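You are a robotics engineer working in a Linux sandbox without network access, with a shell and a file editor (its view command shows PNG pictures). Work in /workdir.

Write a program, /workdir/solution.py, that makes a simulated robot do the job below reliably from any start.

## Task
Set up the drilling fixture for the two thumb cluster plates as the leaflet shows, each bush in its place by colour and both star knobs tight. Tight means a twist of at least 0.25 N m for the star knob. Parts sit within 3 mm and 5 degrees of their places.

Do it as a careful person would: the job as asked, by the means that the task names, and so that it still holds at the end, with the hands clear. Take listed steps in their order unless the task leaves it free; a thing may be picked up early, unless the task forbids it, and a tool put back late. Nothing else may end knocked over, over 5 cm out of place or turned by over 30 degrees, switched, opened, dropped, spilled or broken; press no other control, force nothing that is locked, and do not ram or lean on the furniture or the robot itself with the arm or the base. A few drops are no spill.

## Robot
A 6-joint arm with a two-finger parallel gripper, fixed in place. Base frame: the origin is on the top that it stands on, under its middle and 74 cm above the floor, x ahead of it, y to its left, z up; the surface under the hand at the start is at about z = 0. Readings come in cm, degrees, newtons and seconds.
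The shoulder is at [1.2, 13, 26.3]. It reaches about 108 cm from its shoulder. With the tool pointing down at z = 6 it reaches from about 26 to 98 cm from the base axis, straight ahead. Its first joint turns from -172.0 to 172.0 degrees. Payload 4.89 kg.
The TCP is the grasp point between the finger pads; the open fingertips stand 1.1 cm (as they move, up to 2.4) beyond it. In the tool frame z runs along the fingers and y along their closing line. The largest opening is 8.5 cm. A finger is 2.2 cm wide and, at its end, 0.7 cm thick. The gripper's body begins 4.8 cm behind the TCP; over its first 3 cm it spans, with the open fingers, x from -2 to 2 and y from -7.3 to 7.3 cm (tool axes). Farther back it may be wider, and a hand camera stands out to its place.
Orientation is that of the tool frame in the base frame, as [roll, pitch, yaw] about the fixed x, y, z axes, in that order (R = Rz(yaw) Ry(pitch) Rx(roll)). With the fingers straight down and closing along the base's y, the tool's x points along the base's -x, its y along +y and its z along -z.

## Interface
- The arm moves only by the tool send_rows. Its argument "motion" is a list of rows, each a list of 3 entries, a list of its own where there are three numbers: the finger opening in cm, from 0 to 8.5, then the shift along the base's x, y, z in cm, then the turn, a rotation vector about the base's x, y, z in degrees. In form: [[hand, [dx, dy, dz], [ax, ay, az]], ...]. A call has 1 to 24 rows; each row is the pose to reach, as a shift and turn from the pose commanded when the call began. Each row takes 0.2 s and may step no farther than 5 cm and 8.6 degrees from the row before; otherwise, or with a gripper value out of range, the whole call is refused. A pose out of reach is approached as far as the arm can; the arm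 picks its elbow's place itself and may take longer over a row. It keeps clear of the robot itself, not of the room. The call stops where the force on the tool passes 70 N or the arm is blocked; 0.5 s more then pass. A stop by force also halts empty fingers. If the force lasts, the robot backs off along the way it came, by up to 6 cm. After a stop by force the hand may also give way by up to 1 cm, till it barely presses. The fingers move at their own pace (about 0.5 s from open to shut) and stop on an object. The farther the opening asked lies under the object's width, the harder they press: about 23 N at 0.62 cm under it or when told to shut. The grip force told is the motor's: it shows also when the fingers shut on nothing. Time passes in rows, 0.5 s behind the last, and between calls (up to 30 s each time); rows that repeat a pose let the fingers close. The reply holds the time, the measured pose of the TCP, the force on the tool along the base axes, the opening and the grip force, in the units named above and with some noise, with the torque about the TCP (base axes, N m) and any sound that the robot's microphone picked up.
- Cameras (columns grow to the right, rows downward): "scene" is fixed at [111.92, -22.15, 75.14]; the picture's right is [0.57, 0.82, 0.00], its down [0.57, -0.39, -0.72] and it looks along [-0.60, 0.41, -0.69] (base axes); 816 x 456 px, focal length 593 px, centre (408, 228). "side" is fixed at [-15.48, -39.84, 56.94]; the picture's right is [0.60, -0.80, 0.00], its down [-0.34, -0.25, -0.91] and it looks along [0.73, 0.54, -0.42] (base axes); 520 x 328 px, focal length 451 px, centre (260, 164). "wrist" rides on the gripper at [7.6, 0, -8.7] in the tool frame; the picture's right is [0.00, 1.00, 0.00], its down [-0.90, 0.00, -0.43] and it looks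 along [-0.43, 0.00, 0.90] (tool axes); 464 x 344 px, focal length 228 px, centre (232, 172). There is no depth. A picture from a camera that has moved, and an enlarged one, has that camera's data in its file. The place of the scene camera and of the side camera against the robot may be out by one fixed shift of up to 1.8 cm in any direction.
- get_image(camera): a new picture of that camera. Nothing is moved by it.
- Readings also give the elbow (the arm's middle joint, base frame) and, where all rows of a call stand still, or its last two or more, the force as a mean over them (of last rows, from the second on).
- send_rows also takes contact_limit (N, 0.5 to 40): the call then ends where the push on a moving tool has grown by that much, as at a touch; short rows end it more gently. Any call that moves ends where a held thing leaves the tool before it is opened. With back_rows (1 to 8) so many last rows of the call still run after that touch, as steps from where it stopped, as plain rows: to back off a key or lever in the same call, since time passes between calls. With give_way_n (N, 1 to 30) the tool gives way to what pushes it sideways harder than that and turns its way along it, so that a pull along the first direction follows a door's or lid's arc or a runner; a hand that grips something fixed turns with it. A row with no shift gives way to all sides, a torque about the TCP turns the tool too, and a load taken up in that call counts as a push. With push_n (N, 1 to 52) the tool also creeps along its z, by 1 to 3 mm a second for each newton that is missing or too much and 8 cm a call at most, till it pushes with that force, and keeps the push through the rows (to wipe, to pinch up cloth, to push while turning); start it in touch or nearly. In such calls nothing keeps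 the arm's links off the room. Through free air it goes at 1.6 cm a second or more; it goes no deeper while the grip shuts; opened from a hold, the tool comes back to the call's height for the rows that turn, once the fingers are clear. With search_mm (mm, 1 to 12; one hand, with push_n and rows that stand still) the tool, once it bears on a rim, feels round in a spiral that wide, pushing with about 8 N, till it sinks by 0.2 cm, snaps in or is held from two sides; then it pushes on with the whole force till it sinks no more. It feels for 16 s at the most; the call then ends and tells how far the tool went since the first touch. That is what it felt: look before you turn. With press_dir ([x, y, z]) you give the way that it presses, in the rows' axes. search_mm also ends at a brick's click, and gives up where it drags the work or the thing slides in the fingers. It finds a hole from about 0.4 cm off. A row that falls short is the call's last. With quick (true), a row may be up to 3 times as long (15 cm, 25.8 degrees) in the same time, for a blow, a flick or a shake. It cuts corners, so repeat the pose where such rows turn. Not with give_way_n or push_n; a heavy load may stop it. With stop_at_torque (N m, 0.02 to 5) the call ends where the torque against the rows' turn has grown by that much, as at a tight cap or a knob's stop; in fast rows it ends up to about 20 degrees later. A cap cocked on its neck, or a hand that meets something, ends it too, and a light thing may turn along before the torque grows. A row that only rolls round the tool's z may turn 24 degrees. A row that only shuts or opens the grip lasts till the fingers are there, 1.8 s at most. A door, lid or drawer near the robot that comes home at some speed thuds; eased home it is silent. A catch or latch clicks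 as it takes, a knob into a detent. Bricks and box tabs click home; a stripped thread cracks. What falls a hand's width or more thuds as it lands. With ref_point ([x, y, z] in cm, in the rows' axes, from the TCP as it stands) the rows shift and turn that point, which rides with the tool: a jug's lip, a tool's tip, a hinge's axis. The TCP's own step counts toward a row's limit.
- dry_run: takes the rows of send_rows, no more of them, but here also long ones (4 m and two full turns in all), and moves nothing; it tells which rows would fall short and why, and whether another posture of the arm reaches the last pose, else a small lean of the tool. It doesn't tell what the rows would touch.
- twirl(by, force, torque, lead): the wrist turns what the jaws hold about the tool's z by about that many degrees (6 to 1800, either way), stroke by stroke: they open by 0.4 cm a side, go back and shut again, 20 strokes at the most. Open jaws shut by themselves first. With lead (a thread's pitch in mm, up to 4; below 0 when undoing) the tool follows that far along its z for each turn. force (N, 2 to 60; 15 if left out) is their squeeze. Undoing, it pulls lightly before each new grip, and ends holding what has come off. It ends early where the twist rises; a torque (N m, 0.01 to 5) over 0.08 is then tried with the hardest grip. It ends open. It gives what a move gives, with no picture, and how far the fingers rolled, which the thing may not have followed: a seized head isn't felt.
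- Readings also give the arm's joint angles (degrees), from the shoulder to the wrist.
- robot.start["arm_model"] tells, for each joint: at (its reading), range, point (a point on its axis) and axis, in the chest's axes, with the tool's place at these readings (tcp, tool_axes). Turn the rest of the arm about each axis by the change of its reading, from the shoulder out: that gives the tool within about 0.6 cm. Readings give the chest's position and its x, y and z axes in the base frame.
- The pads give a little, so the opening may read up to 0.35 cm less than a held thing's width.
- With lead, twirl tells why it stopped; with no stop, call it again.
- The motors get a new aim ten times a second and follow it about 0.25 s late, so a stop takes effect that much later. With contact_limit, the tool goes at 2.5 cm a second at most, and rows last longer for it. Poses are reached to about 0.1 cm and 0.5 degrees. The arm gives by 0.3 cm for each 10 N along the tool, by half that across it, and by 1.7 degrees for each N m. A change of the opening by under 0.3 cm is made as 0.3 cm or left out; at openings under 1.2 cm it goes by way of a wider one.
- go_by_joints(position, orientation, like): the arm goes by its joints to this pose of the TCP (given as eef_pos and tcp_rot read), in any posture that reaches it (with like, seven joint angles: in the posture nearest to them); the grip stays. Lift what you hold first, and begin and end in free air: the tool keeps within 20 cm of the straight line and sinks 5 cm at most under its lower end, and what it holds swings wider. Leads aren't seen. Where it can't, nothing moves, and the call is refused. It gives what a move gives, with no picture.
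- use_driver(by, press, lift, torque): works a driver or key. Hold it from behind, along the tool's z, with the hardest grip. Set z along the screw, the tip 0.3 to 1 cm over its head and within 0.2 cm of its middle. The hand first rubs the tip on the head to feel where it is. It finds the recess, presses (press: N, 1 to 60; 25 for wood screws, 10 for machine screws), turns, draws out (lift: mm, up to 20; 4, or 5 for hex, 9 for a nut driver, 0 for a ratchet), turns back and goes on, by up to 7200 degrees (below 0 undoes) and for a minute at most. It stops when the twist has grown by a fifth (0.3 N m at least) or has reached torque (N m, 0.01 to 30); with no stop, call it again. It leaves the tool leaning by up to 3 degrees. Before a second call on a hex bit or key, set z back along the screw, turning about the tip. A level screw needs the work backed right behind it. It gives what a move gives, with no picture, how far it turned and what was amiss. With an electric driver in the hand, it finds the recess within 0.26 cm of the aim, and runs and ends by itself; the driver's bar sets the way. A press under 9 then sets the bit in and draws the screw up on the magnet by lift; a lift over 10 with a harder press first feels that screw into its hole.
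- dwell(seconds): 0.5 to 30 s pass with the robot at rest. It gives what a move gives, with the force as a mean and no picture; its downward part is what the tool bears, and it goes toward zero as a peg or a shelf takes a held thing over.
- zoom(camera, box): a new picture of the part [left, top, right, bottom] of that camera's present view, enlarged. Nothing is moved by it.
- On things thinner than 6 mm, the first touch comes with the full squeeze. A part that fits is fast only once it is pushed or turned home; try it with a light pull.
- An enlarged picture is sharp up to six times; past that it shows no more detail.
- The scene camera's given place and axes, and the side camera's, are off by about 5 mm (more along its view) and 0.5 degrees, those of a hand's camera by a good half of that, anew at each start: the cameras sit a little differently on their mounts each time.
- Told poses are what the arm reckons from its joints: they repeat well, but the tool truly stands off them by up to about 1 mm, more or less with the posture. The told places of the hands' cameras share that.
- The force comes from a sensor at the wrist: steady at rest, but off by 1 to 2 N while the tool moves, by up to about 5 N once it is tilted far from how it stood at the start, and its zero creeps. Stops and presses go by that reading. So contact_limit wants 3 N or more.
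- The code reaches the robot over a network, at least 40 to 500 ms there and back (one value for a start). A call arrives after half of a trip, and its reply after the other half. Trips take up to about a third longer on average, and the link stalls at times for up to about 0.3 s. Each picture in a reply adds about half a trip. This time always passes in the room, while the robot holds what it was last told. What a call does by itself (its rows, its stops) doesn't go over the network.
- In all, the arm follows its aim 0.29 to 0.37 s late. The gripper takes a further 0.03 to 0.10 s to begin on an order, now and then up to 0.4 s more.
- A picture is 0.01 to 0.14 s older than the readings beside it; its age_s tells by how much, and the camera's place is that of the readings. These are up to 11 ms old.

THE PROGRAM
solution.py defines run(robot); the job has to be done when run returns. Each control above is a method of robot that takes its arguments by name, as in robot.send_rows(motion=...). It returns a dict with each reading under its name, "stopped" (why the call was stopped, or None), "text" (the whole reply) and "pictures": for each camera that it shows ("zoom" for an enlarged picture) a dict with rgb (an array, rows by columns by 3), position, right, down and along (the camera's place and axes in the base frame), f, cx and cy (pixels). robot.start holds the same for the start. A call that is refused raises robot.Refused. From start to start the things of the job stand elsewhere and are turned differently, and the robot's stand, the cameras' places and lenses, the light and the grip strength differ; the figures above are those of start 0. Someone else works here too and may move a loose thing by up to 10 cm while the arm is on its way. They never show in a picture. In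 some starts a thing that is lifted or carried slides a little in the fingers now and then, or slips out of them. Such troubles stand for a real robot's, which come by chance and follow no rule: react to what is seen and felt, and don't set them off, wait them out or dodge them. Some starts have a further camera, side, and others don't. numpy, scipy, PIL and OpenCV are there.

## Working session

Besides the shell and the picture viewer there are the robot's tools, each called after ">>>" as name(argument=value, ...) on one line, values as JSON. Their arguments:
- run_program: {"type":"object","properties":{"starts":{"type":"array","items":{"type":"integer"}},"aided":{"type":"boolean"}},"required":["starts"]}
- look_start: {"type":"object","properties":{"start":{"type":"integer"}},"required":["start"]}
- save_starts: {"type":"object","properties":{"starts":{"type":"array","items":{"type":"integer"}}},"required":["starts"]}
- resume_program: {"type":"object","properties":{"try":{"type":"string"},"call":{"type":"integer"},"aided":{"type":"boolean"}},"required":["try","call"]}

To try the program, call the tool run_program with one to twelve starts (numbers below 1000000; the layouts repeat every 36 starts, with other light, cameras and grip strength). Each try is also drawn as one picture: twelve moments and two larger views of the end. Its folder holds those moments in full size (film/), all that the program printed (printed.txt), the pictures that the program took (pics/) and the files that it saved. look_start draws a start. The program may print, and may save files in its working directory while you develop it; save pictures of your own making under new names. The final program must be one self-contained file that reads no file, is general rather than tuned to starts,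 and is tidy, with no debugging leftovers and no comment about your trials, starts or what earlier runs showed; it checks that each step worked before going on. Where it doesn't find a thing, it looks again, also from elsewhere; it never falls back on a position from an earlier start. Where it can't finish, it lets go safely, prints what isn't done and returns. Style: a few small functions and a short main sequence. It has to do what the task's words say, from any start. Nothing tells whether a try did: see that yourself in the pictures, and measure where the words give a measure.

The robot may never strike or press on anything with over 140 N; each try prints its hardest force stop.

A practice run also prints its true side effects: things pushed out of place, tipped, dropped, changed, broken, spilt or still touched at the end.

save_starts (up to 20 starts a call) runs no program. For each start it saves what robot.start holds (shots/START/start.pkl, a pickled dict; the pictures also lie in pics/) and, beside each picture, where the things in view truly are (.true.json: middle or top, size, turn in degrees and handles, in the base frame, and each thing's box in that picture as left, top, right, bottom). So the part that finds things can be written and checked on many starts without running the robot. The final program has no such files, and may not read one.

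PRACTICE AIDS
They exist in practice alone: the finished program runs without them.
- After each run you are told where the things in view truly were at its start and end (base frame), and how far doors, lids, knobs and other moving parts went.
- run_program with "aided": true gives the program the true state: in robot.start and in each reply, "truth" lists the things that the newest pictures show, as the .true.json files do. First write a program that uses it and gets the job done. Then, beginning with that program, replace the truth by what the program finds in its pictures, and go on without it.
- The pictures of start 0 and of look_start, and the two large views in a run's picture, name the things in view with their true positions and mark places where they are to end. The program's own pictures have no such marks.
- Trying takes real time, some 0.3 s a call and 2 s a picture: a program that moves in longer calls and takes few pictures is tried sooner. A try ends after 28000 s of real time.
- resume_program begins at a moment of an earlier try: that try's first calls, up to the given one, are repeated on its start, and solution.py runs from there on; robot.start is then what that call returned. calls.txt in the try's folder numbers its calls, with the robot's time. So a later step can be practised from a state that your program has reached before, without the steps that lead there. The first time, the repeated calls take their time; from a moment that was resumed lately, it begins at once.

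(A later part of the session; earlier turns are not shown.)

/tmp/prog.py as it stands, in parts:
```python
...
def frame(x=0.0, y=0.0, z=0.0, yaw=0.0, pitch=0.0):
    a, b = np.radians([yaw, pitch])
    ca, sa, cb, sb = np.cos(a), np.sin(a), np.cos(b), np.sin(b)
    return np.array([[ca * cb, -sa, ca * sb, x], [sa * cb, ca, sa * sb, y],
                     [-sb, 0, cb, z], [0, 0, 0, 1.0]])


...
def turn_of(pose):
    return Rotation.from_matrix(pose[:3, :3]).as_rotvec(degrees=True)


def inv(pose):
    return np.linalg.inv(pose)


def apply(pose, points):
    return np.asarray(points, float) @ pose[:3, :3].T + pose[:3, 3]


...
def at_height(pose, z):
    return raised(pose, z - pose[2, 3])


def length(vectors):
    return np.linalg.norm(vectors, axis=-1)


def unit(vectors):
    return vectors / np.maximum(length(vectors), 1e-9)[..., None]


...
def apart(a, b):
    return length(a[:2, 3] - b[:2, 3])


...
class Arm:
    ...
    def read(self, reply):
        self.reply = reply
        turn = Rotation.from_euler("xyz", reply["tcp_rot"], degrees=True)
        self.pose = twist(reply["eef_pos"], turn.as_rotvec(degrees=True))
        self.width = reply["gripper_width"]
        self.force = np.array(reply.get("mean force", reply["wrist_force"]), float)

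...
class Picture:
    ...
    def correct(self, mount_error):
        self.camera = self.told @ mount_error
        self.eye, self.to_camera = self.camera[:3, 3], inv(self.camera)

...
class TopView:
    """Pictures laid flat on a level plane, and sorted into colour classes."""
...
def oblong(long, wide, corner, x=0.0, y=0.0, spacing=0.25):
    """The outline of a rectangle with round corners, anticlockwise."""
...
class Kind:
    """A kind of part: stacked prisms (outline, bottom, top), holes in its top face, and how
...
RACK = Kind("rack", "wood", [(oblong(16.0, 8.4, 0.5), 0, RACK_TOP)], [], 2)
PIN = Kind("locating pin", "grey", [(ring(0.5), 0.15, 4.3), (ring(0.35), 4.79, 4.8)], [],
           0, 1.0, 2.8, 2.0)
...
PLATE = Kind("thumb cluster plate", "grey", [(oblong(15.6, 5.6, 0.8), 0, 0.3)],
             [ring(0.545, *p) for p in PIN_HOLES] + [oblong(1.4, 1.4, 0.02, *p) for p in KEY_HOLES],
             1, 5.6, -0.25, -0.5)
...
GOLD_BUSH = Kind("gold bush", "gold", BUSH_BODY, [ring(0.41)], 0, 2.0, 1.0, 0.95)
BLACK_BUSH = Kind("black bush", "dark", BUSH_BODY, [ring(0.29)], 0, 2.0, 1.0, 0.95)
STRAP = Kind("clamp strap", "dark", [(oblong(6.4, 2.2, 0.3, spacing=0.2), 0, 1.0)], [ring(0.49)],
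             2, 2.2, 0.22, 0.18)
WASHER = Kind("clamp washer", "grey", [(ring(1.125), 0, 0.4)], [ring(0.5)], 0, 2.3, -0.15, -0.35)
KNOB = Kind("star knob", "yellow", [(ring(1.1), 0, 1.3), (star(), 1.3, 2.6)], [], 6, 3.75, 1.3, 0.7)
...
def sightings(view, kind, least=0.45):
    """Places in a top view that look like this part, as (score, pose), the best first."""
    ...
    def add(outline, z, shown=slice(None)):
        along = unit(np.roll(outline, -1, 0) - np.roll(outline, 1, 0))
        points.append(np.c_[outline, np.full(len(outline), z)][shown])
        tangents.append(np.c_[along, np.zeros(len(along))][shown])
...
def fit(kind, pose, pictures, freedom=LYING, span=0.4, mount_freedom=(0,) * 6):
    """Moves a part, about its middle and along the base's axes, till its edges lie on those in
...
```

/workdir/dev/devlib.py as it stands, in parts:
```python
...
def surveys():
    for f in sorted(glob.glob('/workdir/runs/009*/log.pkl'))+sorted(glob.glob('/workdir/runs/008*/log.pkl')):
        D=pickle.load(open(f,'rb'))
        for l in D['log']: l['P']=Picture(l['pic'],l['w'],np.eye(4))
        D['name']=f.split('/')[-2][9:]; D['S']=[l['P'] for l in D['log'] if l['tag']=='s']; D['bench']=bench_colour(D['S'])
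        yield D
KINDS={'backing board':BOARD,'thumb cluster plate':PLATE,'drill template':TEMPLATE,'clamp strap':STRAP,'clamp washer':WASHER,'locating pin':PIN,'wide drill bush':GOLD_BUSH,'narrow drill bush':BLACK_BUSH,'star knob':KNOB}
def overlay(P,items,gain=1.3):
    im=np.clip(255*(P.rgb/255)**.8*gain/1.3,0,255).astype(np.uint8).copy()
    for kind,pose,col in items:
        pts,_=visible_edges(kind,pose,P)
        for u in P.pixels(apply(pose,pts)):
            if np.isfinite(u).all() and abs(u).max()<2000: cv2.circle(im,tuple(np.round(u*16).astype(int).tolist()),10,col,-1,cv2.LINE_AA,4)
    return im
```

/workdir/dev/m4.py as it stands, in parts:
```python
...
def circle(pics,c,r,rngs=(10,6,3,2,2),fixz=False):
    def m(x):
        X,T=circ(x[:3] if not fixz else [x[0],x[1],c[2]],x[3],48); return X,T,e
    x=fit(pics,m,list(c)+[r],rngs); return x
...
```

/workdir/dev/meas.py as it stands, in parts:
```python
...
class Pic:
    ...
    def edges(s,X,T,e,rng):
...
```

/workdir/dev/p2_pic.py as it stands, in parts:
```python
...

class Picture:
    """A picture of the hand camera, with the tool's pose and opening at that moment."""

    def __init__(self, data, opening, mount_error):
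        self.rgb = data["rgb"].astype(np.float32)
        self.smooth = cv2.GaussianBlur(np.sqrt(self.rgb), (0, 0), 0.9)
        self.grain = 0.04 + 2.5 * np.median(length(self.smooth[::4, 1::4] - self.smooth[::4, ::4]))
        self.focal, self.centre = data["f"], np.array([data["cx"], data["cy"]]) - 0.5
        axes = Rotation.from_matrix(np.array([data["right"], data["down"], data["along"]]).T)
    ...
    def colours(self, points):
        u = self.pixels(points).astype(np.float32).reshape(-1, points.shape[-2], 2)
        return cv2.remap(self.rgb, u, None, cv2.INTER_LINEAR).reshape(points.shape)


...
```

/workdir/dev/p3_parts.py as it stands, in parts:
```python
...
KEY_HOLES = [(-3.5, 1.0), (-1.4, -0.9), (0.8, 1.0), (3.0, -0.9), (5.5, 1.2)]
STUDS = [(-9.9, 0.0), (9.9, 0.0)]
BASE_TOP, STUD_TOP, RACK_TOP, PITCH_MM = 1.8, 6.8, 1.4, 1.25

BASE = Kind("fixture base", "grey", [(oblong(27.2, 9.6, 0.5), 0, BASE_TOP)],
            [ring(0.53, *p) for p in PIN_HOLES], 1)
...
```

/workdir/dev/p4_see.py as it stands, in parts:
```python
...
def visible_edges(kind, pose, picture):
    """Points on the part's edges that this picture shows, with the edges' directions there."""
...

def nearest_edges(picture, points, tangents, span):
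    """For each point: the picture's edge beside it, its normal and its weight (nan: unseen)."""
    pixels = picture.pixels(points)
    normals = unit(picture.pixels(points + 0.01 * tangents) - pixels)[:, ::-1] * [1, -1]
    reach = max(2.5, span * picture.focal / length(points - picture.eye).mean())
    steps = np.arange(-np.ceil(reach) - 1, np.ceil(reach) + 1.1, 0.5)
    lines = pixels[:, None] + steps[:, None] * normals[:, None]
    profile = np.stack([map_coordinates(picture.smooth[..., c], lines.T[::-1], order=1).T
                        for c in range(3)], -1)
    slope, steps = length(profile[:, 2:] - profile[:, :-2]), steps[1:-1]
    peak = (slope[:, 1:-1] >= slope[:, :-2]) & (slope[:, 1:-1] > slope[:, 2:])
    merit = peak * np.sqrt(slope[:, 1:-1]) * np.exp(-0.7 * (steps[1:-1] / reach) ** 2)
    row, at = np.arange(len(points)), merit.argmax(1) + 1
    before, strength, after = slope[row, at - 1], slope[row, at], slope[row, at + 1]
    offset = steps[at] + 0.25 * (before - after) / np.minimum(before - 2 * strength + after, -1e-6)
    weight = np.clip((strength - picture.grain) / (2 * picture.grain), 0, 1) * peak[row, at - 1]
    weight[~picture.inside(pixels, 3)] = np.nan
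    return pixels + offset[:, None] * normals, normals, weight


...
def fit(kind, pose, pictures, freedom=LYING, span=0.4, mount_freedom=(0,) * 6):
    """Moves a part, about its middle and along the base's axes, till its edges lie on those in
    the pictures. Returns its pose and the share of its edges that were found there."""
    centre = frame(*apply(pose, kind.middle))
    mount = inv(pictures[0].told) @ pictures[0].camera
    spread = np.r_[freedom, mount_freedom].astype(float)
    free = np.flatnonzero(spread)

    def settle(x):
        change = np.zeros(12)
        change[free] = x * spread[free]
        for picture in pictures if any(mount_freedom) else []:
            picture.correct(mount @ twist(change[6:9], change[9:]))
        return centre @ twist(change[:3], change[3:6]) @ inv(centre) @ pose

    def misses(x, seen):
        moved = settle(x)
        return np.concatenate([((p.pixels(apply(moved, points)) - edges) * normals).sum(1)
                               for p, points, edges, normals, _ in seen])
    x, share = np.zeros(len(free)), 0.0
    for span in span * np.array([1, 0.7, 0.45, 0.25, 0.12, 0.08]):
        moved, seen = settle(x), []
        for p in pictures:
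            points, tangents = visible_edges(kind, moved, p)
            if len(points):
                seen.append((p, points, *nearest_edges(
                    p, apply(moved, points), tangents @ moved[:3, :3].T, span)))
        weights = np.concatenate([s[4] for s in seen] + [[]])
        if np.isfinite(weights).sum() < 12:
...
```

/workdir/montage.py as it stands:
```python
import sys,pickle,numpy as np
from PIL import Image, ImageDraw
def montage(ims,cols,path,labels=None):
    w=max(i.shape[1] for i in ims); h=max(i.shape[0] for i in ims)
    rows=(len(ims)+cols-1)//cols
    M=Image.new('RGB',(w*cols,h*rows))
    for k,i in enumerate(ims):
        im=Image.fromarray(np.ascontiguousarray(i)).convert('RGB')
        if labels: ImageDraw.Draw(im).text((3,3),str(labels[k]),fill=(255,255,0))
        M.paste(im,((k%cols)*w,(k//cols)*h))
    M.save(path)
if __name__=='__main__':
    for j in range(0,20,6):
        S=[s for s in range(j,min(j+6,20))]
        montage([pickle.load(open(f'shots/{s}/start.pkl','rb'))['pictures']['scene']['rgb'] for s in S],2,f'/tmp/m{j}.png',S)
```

```bash
cd /workdir/dev; sed -i 's/STUDS = \[(-9.9, 0.0), (9.9, 0.0)\]/STUDS = [(-9.8, 0.0), (9.8, 0.0)]/; s/BASE_TOP, STUD_TOP, RACK_TOP, PITCH_MM = 1.8,/BASE_TOP, STUD_TOP, RACK_TOP, PITCH_MM = 1.7,/' p3_parts.py; cat > c7.py <<'E'
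from devlib import *
E=pickle.load(open('cal.pkl','rb'))
ims=[]
for D in surveys():
    if D['name'] not in('14','5','8'): continue
    B=[l['P'] for l in D['log'] if l['tag']=='base']
    pose=E[D['name']][0]
    for a in (0,180):
      for v in [B[0:2],B[2:4],B[4:6]]:
        T=pose@frame(yaw=a)
        for span in (.9,.5): T,sh=fit(BASE,T,v,(1,1,.5,0,0,5),span)
        print(D['name'],a,(inv(D['F'])@T)[:3,3],turn_of(inv(D['F'])@T),sh)
        if D['name']=='14' and a==180: ims+=[overlay(p,[(BASE,T,(255,0,0))]) for p in v]
montage(ims,3,'/tmp/a.png')
E
python3 c7.py
```

```text
5 0 [-0.27  6.61 -0.62] [ 0.    0.   -3.96] 0.8999035420835527
5 0 [-0.02  6.42 -0.61] [ 0.    0.   -3.94] 0.9296482412060302
5 0 [-0.23  6.15 -0.55] [ 0.    0.   -3.95] 0.9333333333333333
5 180 [-0.27  6.61 -0.61] [  0.     0.   176.04] 0.7955075613054042
5 180 [-0.02  6.42 -0.61] [  0.     0.   176.05] 0.8241206030150754
5 180 [-0.61  6.27 -0.04] [  0.     0.   176.06] 0.862196683061329
8 0 [1.92 1.04 0.12] [ 0.    0.   -0.21] 0.8986793536323685
8 0 [2.1  0.8  0.16] [ 0.    0.   -0.26] 0.9471845223583231
8 0 [2.05 0.63 0.24] [ 0.    0.   -0.19] 0.8407662709094124
8 180 [1.91 1.04 0.13] [  0.    0.  179.8] 0.7972873689344265
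8 180 [2.1  0.8  0.17] [  0.     0.   179.74] 0.8826093881849258
8 180 [2.05 0.63 0.24] [  0.     0.   179.82] 0.7330469336451554
14 0 [2.47 1.25 0.33] [  -0.     -0.   -179.74] 0.6029215079760673
14 0 [2.4  1.13 0.47] [  -0.     -0.   -179.51] 0.7810669270525047
14 0 [2.26 0.67 0.45] [  -0.     -0.   -179.65] 0.6372064114686629
14 180 [2.8  1.25 0.33] [0.   0.   0.26] 0.5731304319566884
14 180 [2.32 1.13 0.48] [0.   0.   0.53] 0.8674008719749985
14 180 [2.3  0.67 0.46] [0.   0.   0.31] 0.7181711823606687
```

```bash
cd /workdir/dev; python3 - <<'E'
s=open('p4_see.py').read()
old=s[s.index('def nearest_edges'):s.index('    reach = max(2.5')]
new='''def across(picture, points, tangents):
    """The directions in the picture that are square to these edges."""
    return unit(picture.pixels(points + 0.01 * tangents) - picture.pixels(points))[:, ::-1] * [1, -1]


def best_shift(kind, pose, pictures, span):
    """The level shift, span at most, that lays most of the part's edges on those in the pictures."""
    grid = np.linspace(-span, span, 17)
    shifts = np.array(list(product(grid, grid, [0])))
    votes = np.zeros(len(shifts))
    for picture in pictures:
        points, tangents = visible_edges(kind, pose, picture)
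        if len(points):
            points = apply(pose, points)
            pixels = picture.pixels(points + shifts[:, None])
            width = max(1.0, span / 8 * picture.focal / length(points - picture.eye).mean())
            side = width * across(picture, points, tangents @ pose[:3, :3].T)
            contrast = length(sample(picture.smooth, pixels + side) - sample(picture.smooth, pixels - side))
            votes += (contrast / (contrast + 6 * picture.grain)).sum(1)
    return shifts[np.argmax(votes * (1 - 0.02 * length(shifts) / span))]


def nearest_edges(picture, points, tangents, span):
    """For each point: the picture's edge beside it, its normal and its weight (nan: unseen)."""
    pixels, normals = picture.pixels(points), across(picture, points, tangents)
'''
s=s.replace(old,new)
s=s.replace('''    centre = frame(*apply(pose, kind.middle))
    mount =''','''    if span > 0.25:
        pose = frame(*best_shift(kind, pose, pictures, span)) @ pose
    centre = frame(*apply(pose, kind.middle))
    mount =''')
s=s.replace("for span in span * np.array([1, 0.7, 0.45, 0.25, 0.12, 0.08]):","for span in np.geomspace(max(0.12, span / 2), 0.04, 6):")
open('p4_see.py','w').write(s)
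s=open('p2_pic.py').read()
s=s.replace('''class Picture:''','''def sample(image, pixels):
    return cv2.remap(image, pixels.astype(np.float32), None, cv2.INTER_LINEAR,
                     borderMode=cv2.BORDER_REPLICATE)


class Picture:''')
s=s.replace('''        u = self.pixels(points).astype(np.float32).reshape(-1, points.shape[-2], 2)
        return cv2.remap(self.rgb, u, None, cv2.INTER_LINEAR).reshape(points.shape)''','''        return sample(self.rgb, self.pixels(points).reshape(-1, points.shape[-2], 2)).reshape(points.shape)''')
open('p2_pic.py','w').write(s)
E
python3 c7.py; python3 c5.py; python3 c6.py
```

```text
5 0 [-0.27  6.61 -0.62] [ 0.    0.   -3.96] 0.8999002732527561
5 0 [-0.02  6.42 -0.61] [ 0.    0.   -3.94] 0.9296482412060302
5 0 [-0.23  6.15 -0.55] [ 0.    0.   -3.95] 0.9333333333333333
5 180 [-0.58  6.64 -0.11] [  0.     0.   176.05] 0.7742904001057929
5 180 [-0.02  6.42 -0.61] [  0.     0.   176.05] 0.8241206030150754
5 180 [-0.61  6.27 -0.04] [  0.     0.   176.06] 0.862162030242542
8 0 [1.92 1.04 0.12] [ 0.    0.   -0.21] 0.898680450545775
8 0 [2.1  0.8  0.16] [ 0.    0.   -0.26] 0.9471608726201677
8 0 [2.05 0.63 0.24] [ 0.    0.   -0.19] 0.8439774820006188
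8 180 [1.91 1.04 0.13] [  0.    0.  179.8] 0.7959117765394633
8 180 [2.1  0.8  0.17] [  0.     0.   179.74] 0.8826053125652867
8 180 [2.05 0.63 0.24] [  0.     0.   179.82] 0.7330539604058353
14 0 [1.68 1.25 0.31] [  -0.     -0.   -179.74] 0.7322704516404569
14 0 [2.41 1.13 0.47] [  -0.     -0.   -179.51] 0.7848473813665925
14 0 [2.26 0.66 0.45] [  -0.     -0.   -179.65] 0.6332181908617742
14 180 [1.72 1.25 0.32] [0.   0.   0.26] 0.7991136757554196
14 180 [2.32 1.13 0.48] [0.   0.   0.53] 0.8625403189999924
14 180 [2.81 0.54 0.06] [0.   0.   0.27] 0.5585278592287024
10 0.53 [0.896, 0.724] [2.06 0.8  0.  ] 0.4 [ 0.1  -0.03 -0.57] [-0.18 -0.13 -0.12] 1.3 0.21
13 0.9 [0.892, 0.754] [1.96 0.76 0.  ] 0.2 [-0.14 -0.09 -0.33] [ 0.09  0.07 -0.04] 1.3 0.12
16 0.94 [0.894, 0.797] [2.08 0.8  0.  ] 0.2 [ 0.   -0.01 -0.16] [ 0.07  0.3  -0.57] 1.2 0.11
17 0.77 [0.876, 0.764] [2.03 0.85 0.  ] 0.8 [-0.12 -0.21  0.52] [ 0.09 -0.04 -0.73] 1.2 0.13
4 0.85 [0.735, 0.9] [2.87 0.69 0.  ] -1.5 [-0.07  0.1  -0.11] [-0.01 -0.09 -0.57] 1.3 0.14
5 0.6 [0.777, 0.875] [-0.32  6.49  0.  ] -4.2 [-0.05 -0.13 -0.63] [-0.14  0.2   0.28] 1.2 0.09
6 0.94 [0.896, 0.789] [2.   0.84 0.  ] 0.4 [ 0.2   0.14 -0.09] [ 0.21  0.14 -0.29] 1.3 0.1
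8 0.89 [0.868, 0.79] [1.92 0.8  0.  ] 0.1 [-0.08 -0.26  0.1 ] [-0.03  0.17 -0.24] 1.3 0.09
12 0.71 [0.895, 0.755] [2.04 0.78 0.  ] 0.1 [-0.15 -0.12 -0.58] [-0.29 -0.18  0.08] 1.2 0.1
14 0.81 [0.886, 0.767] [ 1.98  0.83 -0.  ] 0.5 [-0.11 -0.26  0.26] [ 0.49 -0.35 -0.28] 1.3 0.15
2 0.66 [0.904, 0.746] [ 4.36 -0.51  0.  ] 0.8 [-0.27  0.15 -0.96] [ 0.2   0.03 -0.97] 1.3 0.1
[-0.014 -0.025  0.007  0.01   0.002 -0.009  0.002 -0.002 -0.001 -0.002  0.014] 0.1937004373538605
10 [ 0.009 -0.019 -0.486] [ 0.079 -0.037 -0.516] [-0.166 -0.183  0.355]
13 [-0.006  0.005  0.17 ] [-0.149 -0.091 -0.278] [ 0.107  0.124 -0.217]
16 [ 0.003 -0.012 -0.218] [-0.034 -0.018 -0.1  ] [ 0.078  0.31  -0.337]
17 [-0.004 -0.019 -0.496] [-0.11  -0.203  0.582] [ 0.145 -0.141 -0.256]
4 [ 0.003 -0.017 -0.293] [-0.095  0.089 -0.058] [-0.002 -0.109 -0.283]
5 [-0.085 -0.035  0.783] [-0.017 -0.129 -0.603] [-0.141  0.257 -0.51 ]
6 [ 0.    -0.011 -0.32 ] [ 0.164  0.12  -0.034] [0.175 0.14  0.036]
8 [0.002 0.009 0.314] [-0.129 -0.287  0.154] [-0.051  0.317 -0.547]
12 [ 0.012 -0.023 -0.58 ] [-0.166 -0.139 -0.515] [-0.301 -0.261  0.665]
14 [ 0.008 -0.016 -0.06 ] [-0.061 -0.298  0.309] [ 0.424 -0.464 -0.244]
2 [-0.005 -0.032 -0.502] [-0.271  0.134 -0.899] [ 0.181 -0.057 -0.483]
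```

```bash
cd /workdir/dev; cat > c8.py <<'E'
from devlib import *
E=pickle.load(open('cal.pkl','rb'))
ims=[]
for D in surveys():
    T,M=E[D['name']]
    for l in D['log']: l['P'].correct(M)
    V=TopView(D['S'],D['bench'],at_height(T,1.4),(100,70),6)
    S=sightings(V,RACK)
    R=at_height(S[0][1],0); R,sh=fit(RACK,R,[S[0][2]],span=.8)
    if (inv(T)@R)[0,0]<0: R=R@frame(yaw=180)
    print(D['name'],[round(s[0],2) for s in S[:3]],round(sh,2),(inv(T)@R)[:2,3],[(t['name'][-4:],*apply(inv(R),t['centre']).round(1).tolist()) for t in D['truth'] if (abs(apply(inv(R),t['centre']))[:2]<(8,4.2)).all()])
    if D['name'] in('4','12','14','5'): ims.append(np.clip(V.rgb[::-1]*1.2,0,255).astype(np.uint8))
montage(ims,2,'/tmp/a.png')
E
python3 c8.py
```

```text
10 [0.89, 0.65, 0.48] 1.0 [26.03 -1.26] [(' pin', -6.1, 2.3, 3.0), ('sher', 1.9, 2.3, 2.2), (' pin', -2.1, 2.3, 3.0), ('sher', 5.9, 2.3, 2.2)]
13 [0.87, 0.65, 0.45] 1.0 [26.03 -0.99] [('bush', -2.0, -2.3, 1.6), (' pin', -6.0, 2.2, 3.0), ('sher', 2.0, 2.1, 2.2), (' pin', -2.0, 2.1, 3.0), ('sher', 6.0, 2.1, 2.2)]
16 [0.92, 0.65, 0.5] 1.0 [25.97 -1.14] [(' pin', -6.0, 2.3, 3.0), ('sher', 2.0, 2.2, 2.2), (' pin', -1.9, 2.2, 3.0), ('sher', 6.0, 2.2, 2.2)]
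17 [0.9, 0.62, 0.5] 1.0 [26.01 -1.45] [(' pin', -6.0, 2.3, 3.0), ('sher', 2.0, 2.2, 2.2), (' pin', -2.0, 2.3, 3.0), ('sher', 6.0, 2.2, 2.2)]
4 [0.86, 0.64, 0.47] 1.0 [25.22 -0.33] [(' pin', -6.1, 2.3, 3.0), ('sher', 2.0, 2.3, 2.2), (' pin', -2.0, 2.4, 3.0), ('sher', 6.0, 2.2, 2.2)]
5 [0.84, 0.62, 0.48] 0.99 [28.56 -4.55] [('bush', -1.8, -2.3, 1.6), ('bush', 2.2, -2.3, 1.6), (' pin', -5.9, 2.1, 3.0), ('sher', 2.2, 2.1, 2.2), (' pin', -1.8, 2.1, 3.0), ('sher', 6.2, 2.1, 2.2)]
6 [0.86, 0.61, 0.48] 1.0 [25.91 -1.22] [(' pin', -5.9, 2.2, 3.0), ('sher', 2.1, 2.2, 2.2), (' pin', -1.9, 2.2, 3.0), ('sher', 6.1, 2.2, 2.2)]
8 [0.88, 0.66, 0.5] 1.0 [25.95 -1.02] [('bush', 6.1, -2.2, 1.6), (' pin', -5.9, 2.2, 3.0), ('sher', 2.0, 2.2, 2.2), (' pin', -1.9, 2.2, 3.0), ('sher', 6.1, 2.2, 2.2)]
12 [0.9, 0.62, 0.48] 1.0 [25.98 -1.05] [(' pin', -6.0, 2.2, 3.0), ('sher', 2.0, 2.2, 2.2), (' pin', -2.0, 2.2, 3.0), ('sher', 6.0, 2.2, 2.2)]
14 [0.89, 0.63, 0.48] 1.0 [26.   -1.17] [(' pin', -6.0, 2.2, 3.0), ('sher', 2.0, 2.1, 2.2), (' pin', -2.0, 2.1, 3.0), ('sher', 6.0, 2.1, 2.2)]
2 [0.9, 0.64, 0.47] 1.0 [23.64 -0.08] [('bush', -2.0, -2.1, 1.6), (' pin', -6.0, 2.4, 3.0), ('sher', 2.0, 2.2, 2.2), (' pin', -2.0, 2.3, 3.0), ('sher', 6.0, 2.2, 2.2)]
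```

View /tmp/a.png

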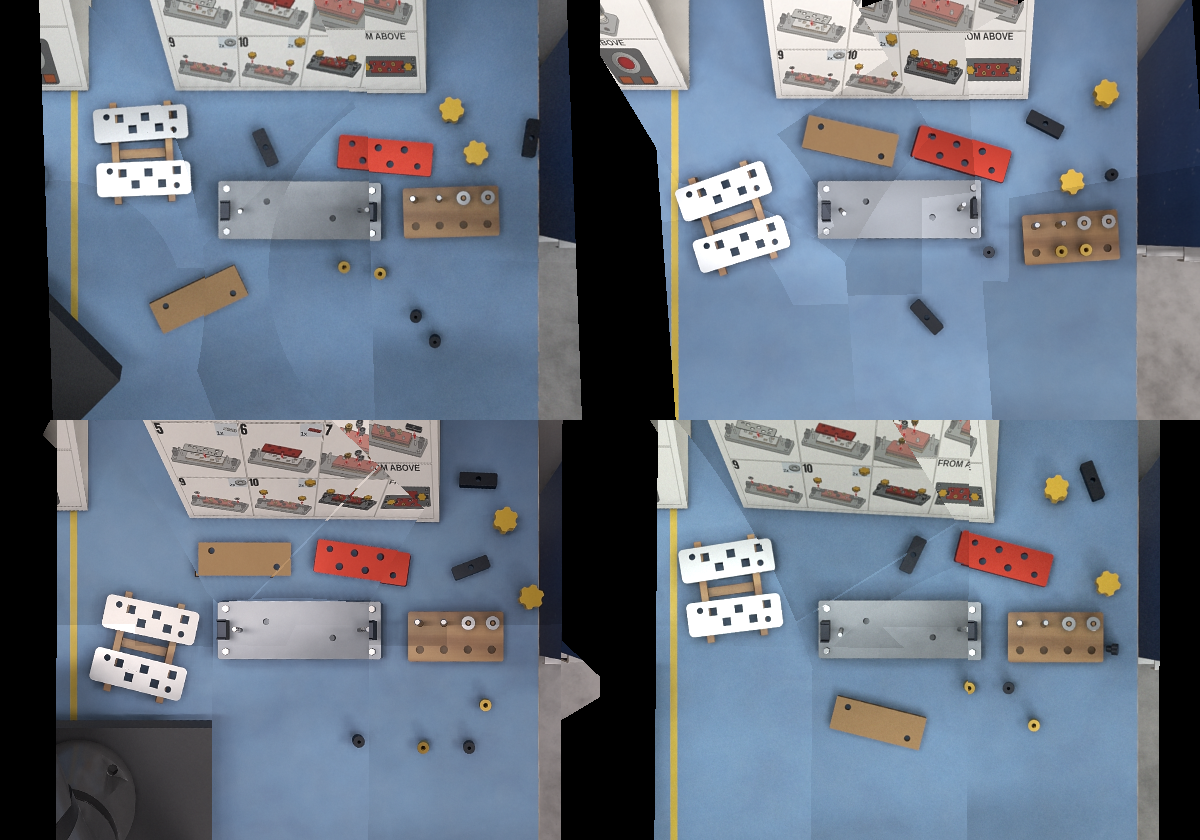

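```bash
cd /workdir/dev; cat > c9.py <<'E'
from devlib import *
E=pickle.load(open('cal.pkl','rb'))
ims=[]
for D in surveys():
    if D['name']!='5': continue
    T,M=E[D['name']]
    S=pickle.load(open('../shots/5/start.pkl','rb'))
    ims=[S['pictures']['scene']['rgb']]
    for l in D['log']:
        if l['tag']=='s': last=l
    g=lambda p:(255*(p/255)**.6).astype(np.uint8)
    ims.append(g(last['P'].rgb))
    ims[0]=g(ims[0])
    print(T[:3,3],last['P'].eye,S['pictures'].keys())
montage(ims,2,'/tmp/a.png')
E
python3 c9.py
```

```text
[59.92 18.52  0.  ] [78.44 13.31 42.84] dict_keys(['scene', 'wrist', 'side'])
```

View /tmp/a.png

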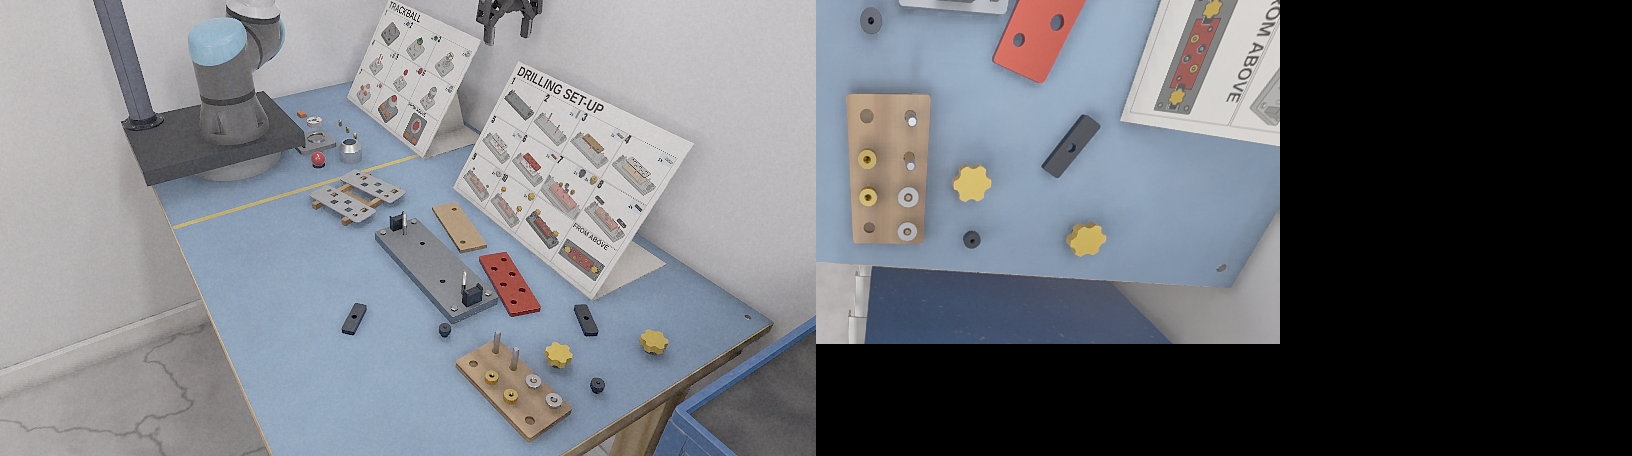

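```bash
cd /workdir/dev; cat > c9.py <<'E'
from devlib import *
E=pickle.load(open('cal.pkl','rb'))
for D in surveys():
    if D['name']!='5': continue
    T,M=E[D['name']]
    S=pickle.load(open('../shots/5/start.pkl','rb'))['pictures']['scene']
    for l in D['log']:
        if l['tag']=='s': last=l
    def ray(c,u,v): return np.array(c['position']),np.array(c['along'])+np.array(c['right'])*(u-c['cx'])/c['f']+np.array(c['down'])*(v-c['cy'])/c['f']
    o1,d1=ray(S,677,409); 
    for uv in((56,270),(51,340)):
        o2,d2=ray(last['pic'],*uv)
        t=np.linalg.solve(np.c_[d1[:2],-d2[:2]],o2[:2]-o1[:2]); print(apply(inv(T),o1+t[0]*d1),apply(inv(T),o2+t[1]*d2))
    for z in (0,5,10,15,20):
        for uv in((677,409),(816,316)):
            o,d=ray(S,*uv); print(z,apply(inv(T),o+d*(z-o[2])/d[2]),end=' ')
        print()
    # bottom of the chest's side wall at floor level
    for uv in((300,284),(355,342)):
        o,d=ray(last['pic'],*uv); print([apply(inv(T),o+d*(z-o[2])/d[2]) for z in(0,-30,-74)])
E
python3 c9.py
```

```text
[52.   -6.26 25.64] [ 52.    -6.26 -21.26]
[51.92 -6.05 25.39] [51.92 -6.05  0.17]
0 [43.22 15.72 -0.  ] 0 [43.02 51.7  -0.  ] 
5 [44.93 11.43  5.  ] 5 [44.74 44.8   5.  ] 
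10 [46.64  7.15 10.  ] 10 [46.47 37.91 10.  ] 
15 [48.36  2.86 15.  ] 15 [48.2  31.01 15.  ] 
20 [50.07 -1.42 20.  ] 20 [49.93 24.12 20.  ] 
[array([40.58, 25.57, -0.  ]), array([ 56.03,  47.1 , -30.  ]), array([ 78.68,  78.66, -74.  ])]
[array([49.19, 36.81, -0.  ]), array([ 70.66,  66.2 , -30.  ]), array([102.15, 109.31, -74.  ])]
```

```bash
cd /workdir/dev; cat > c10.py <<'E'
from devlib import *
E=pickle.load(open('cal.pkl','rb'))
ims=[]
STAND=[Kind('s','wood',[(oblong(1.2,18,.02,x,0),0,1.4)],[],1) for x in(-4.5,4.5)]+[Kind('s','wood',[(oblong(7.8,1.2,.02,0,0),0,1.4)],[],1)]
for D in surveys():
    T,M=E[D['name']]
    for l in D['log']: l['P'].correct(M)
    things=sorted(D['truth'],key=lambda t:-np.hypot(*t['centre'][:2]))
    L=[l for l in D['log'] if l['tag'] in KINDS]
    if len(L)!=len(things): print(D['name'],'skip');continue
    out=[];pl=[]
    for t,l in zip(things,L):
        k=KINDS[t['name']]
        if t['tilt']: continue
        P0=frame(*t['centre'][:2],t['foot_top_z'][0],t['yaw'])
        if k is KNOB: P,sh=max((fit(k,P0@frame(yaw=a),[l['P']],span=.6) for a in (0,20,40)),key=lambda r:r[1])
        else: P,sh=fit(k,P0,[l['P']],span=.6)
        Q,sh2=fit(k,P,[l['P']],(.5,.5,.5,0,0,5),span=.2)
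        s=f"{t['name'].split()[-1][:4]} {sh:.2f}"
        if k.order==1: s+=f"/{fit(k,P0@frame(yaw=180),[l['P']],span=.6)[1]:.2f}"
        out.append(s+f" e{apart(P,P0):.2f} z{Q[2,3]-P0[2,3]:+.2f}")
        if k is PLATE: pl.append((P,l['P']))
    print(D['name'],'|'.join(sorted(out)))
    if D['name'] in('4','5','6'):
        mid=pl[0][0].copy(); mid[:3,3]=(pl[0][0][:3,3]+pl[1][0][:3,3])/2; mid[2,3]=0
        for P,p in pl: ims.append(overlay(p,[(PLATE,P,(255,0,0))]+[(k,mid,(0,255,0)) for k in STAND]))
montage(ims,3,'/tmp/a.png')
E
python3 c10.py
```

```text
10 boar 1.00/0.83 e0.09 z-0.07|bush 0.72 e0.06 z-0.67|bush 0.75 e0.02 z-0.65|bush 0.99 e0.03 z+0.21|bush 1.00 e0.05 z+0.22|knob 0.97 e0.02 z-0.17|knob 0.97 e0.10 z-0.16|pin 0.68 e0.19 z+1.54|pin 0.70 e0.12 z+1.11|plat 1.00/0.53 e0.05 z-0.10|plat 1.00/0.54 e0.04 z-0.11|stra 1.00 e0.01 z+0.05|stra 1.00 e0.07 z+0.10|temp 1.00/0.70 e0.07 z-0.08|wash 0.74 e0.05 z-0.51|wash 0.76 e0.07 z-0.52
13 boar 1.00/0.82 e0.07 z-0.07|bush 0.74 e0.07 z-0.56|bush 0.87 e0.06 z+0.18|bush 1.00 e0.01 z+0.13|bush 1.00 e0.06 z+0.15|knob 0.99 e0.05 z-0.07|knob 1.00 e0.03 z-0.05|pin 0.87 e0.08 z-0.02|pin 0.91 e0.04 z-0.12|plat 0.96/0.54 e0.05 z-0.06|plat 0.96/0.55 e0.07 z-0.06|stra 0.96 e0.05 z+0.04|stra 1.00 e0.10 z+0.00|temp 1.00/0.70 e0.01 z-0.07|wash 0.61 e0.09 z-0.36|wash 0.85 e0.05 z-0.38
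16 boar 0.99/0.82 e0.04 z-0.06|bush 0.68 e0.02 z-0.42|bush 0.75 e0.06 z-0.40|bush 0.96 e0.02 z+0.08|bush 0.99 e0.04 z+0.02|knob 0.97 e0.05 z-0.05|knob 0.97 e0.06 z-0.06|pin 0.66 e0.15 z+1.29|pin 0.67 e0.19 z+1.41|plat 0.96/0.54 e0.10 z-0.01|plat 0.96/0.55 e0.08 z-0.05|stra 0.54 e0.12 z-0.21|stra 0.99 e0.03 z+0.01|temp 1.00/0.67 e0.11 z-0.04|wash 0.64 e0.03 z-0.41|wash 0.67 e0.05 z+0.20
17 boar 0.99/0.80 e0.11 z-0.05|bush 0.83 e0.02 z-0.50|bush 0.88 e0.07 z-0.43|bush 1.00 e0.03 z-0.06|knob 0.88 e0.01 z-0.08|knob 0.94 e0.03 z-0.09|pin 0.67 e0.15 z+1.31|pin 0.68 e0.13 z+1.35|plat 0.93/0.55 e0.05 z-0.04|plat 0.94/0.54 e0.08 z-0.07|stra 0.91 e0.09 z-0.03|stra 0.96 e0.02 z+0.01|temp 0.78/0.62 e0.07 z-0.14|wash 0.61 e0.01 z+0.14|wash 0.64 e0.03 z+0.20
4 boar 1.00/0.83 e0.08 z-0.05|bush 0.82 e0.03 z-0.46|bush 0.94 e0.09 z-0.43|bush 1.00 e0.02 z+0.12|bush 1.00 e0.08 z+0.18|knob 0.98 e0.05 z-0.08|knob 1.00 e0.08 z-0.05|pin 0.66 e0.19 z+1.55|pin 0.67 e0.12 z+1.26|plat 0.96/0.55 e0.13 z-0.07|plat 0.96/0.56 e0.03 z-0.03|stra 0.78 e0.04 z-0.14|stra 0.91 e0.04 z+0.00|temp 0.99/0.69 e0.10 z-0.09|wash 0.69 e0.07 z-0.11|wash 0.72 e0.06 z-0.44
5 boar 1.00/0.81 e0.12 z-0.12|bush 0.82 e0.11 z-0.54|bush 0.82 e0.14 z-0.73|bush 0.83 e0.11 z-0.68|bush 1.00 e0.12 z+0.04|knob 0.83 e0.12 z-0.20|knob 0.96 e0.06 z-0.16|pin 0.94 e0.08 z-0.16|pin 0.98 e0.08 z-0.19|plat 0.97/0.55 e0.05 z-0.09|plat 0.97/0.58 e0.04 z-0.08|stra 0.98 e0.10 z+0.09|stra 0.99 e0.11 z-0.00|temp 1.00/0.69 e0.06 z-0.09|wash 0.75 e0.18 z+0.05|wash 0.82 e0.15 z-0.23
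6 boar 0.99/0.84 e0.10 z-0.03|bush 0.80 e0.05 z-0.57|bush 0.93 e0.09 z-0.49|bush 1.00 e0.02 z+0.14|bush 1.00 e0.05 z+0.30|knob 0.84 e0.06 z-0.13|knob 0.95 e0.06 z-0.10|pin 0.70 e0.15 z+1.55|pin 0.89 e0.05 z-0.11|plat 0.99/0.57 e0.06 z-0.03|plat 1.00/0.56 e0.06 z-0.03|stra 0.93 e0.05 z+0.10|stra 0.99 e0.07 z+0.08|temp 1.00/0.78 e0.02 z-0.03|wash 0.72 e0.05 z-0.45|wash 0.86 e0.05 z-0.36
8 boar 0.98/0.81 e0.03 z-0.04|bush 0.82 e0.06 z-0.42|bush 0.88 e0.12 z-0.26|bush 0.93 e0.08 z-0.40|bush 1.00 e0.05 z-0.10|knob 0.99 e0.05 z-0.08|knob 0.99 e0.06 z-0.07|pin 0.61 e0.14 z+1.17|pin 0.87 e0.03 z-0.26|plat 0.92/0.57 e0.05 z+0.02|plat 0.93/0.56 e0.07 z+0.03|stra 0.78 e0.03 z-0.10|stra 0.86 e0.02 z-0.23|temp 0.81/0.59 e0.04 z-0.10|wash 0.68 e0.11 z-0.05|wash 0.72 e0.03 z-0.36
12 skip
14 skip
2 skip
```

View /tmp/a.png

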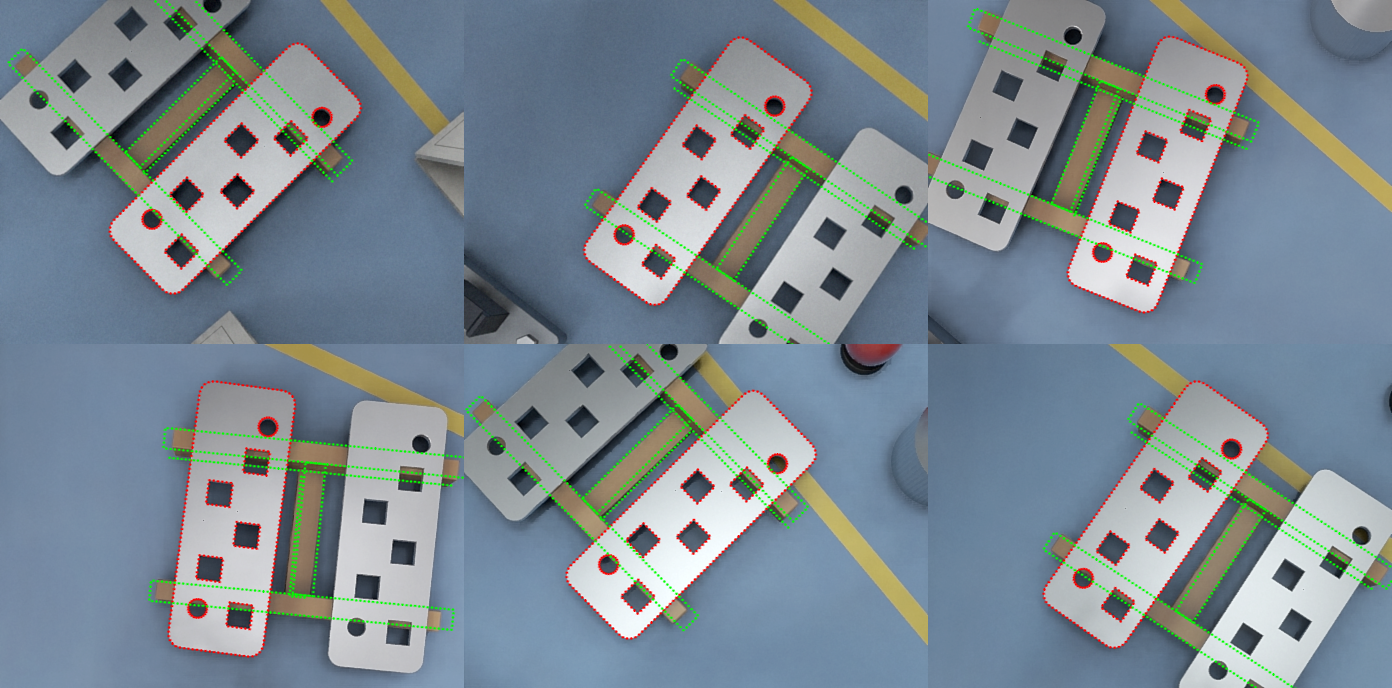

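```bash
cd /workdir/dev; cat > c11.py <<'E'
from devlib import *
E=pickle.load(open('cal.pkl','rb'))
ims=[]
for D in surveys():
    if D['name'] not in('16','5','8'): continue
    T,M=E[D['name']]
    for l in D['log']: l['P'].correct(M)
    things=sorted(D['truth'],key=lambda t:-np.hypot(*t['centre'][:2]))
    L=[l for l in D['log'] if l['tag'] in KINDS]
    done=set()
    for t,l in sorted(zip(things,L),key=lambda a:a[0]['name']):
        k=KINDS[t['name']]
        if k not in (PIN,WASHER,GOLD_BUSH,BLACK_BUSH,KNOB,STRAP) or k in done: continue
        done.add(k)
        P0=frame(*t['centre'][:2],t['foot_top_z'][0],t['yaw'])
        P,sh=max((fit(k,P0@frame(yaw=a),[l['P']],span=.6) for a in ((0,20,40) if k is KNOB else (0,))),key=lambda r:r[1])
        p=l['P']; u=p.pixels(apply(P,k.middle)); h=int(1.3*max(k.radius,k.height/2+.2)*p.focal/length(p.eye-P[:3,3]))+6
        A=np.array([[150/h,0,150-u[0]*150/h],[0,150/h,150-u[1]*150/h]])
        im=cv2.warpAffine((255*(p.rgb/255)**.7).astype(np.uint8),A,(300,300),flags=cv2.INTER_CUBIC)
        pts,_=visible_edges(k,P,p)
        for q in p.pixels(apply(P,pts))@A[:,:2].T+A[:,2]: cv2.circle(im,tuple(np.round(q*16).astype(int).tolist()),12,(255,0,0),-1,cv2.LINE_AA,4)
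        ims.append(im)
montage(ims,6,'/tmp/a.png')
E
python3 c11.py
```

```text
(no output)
```

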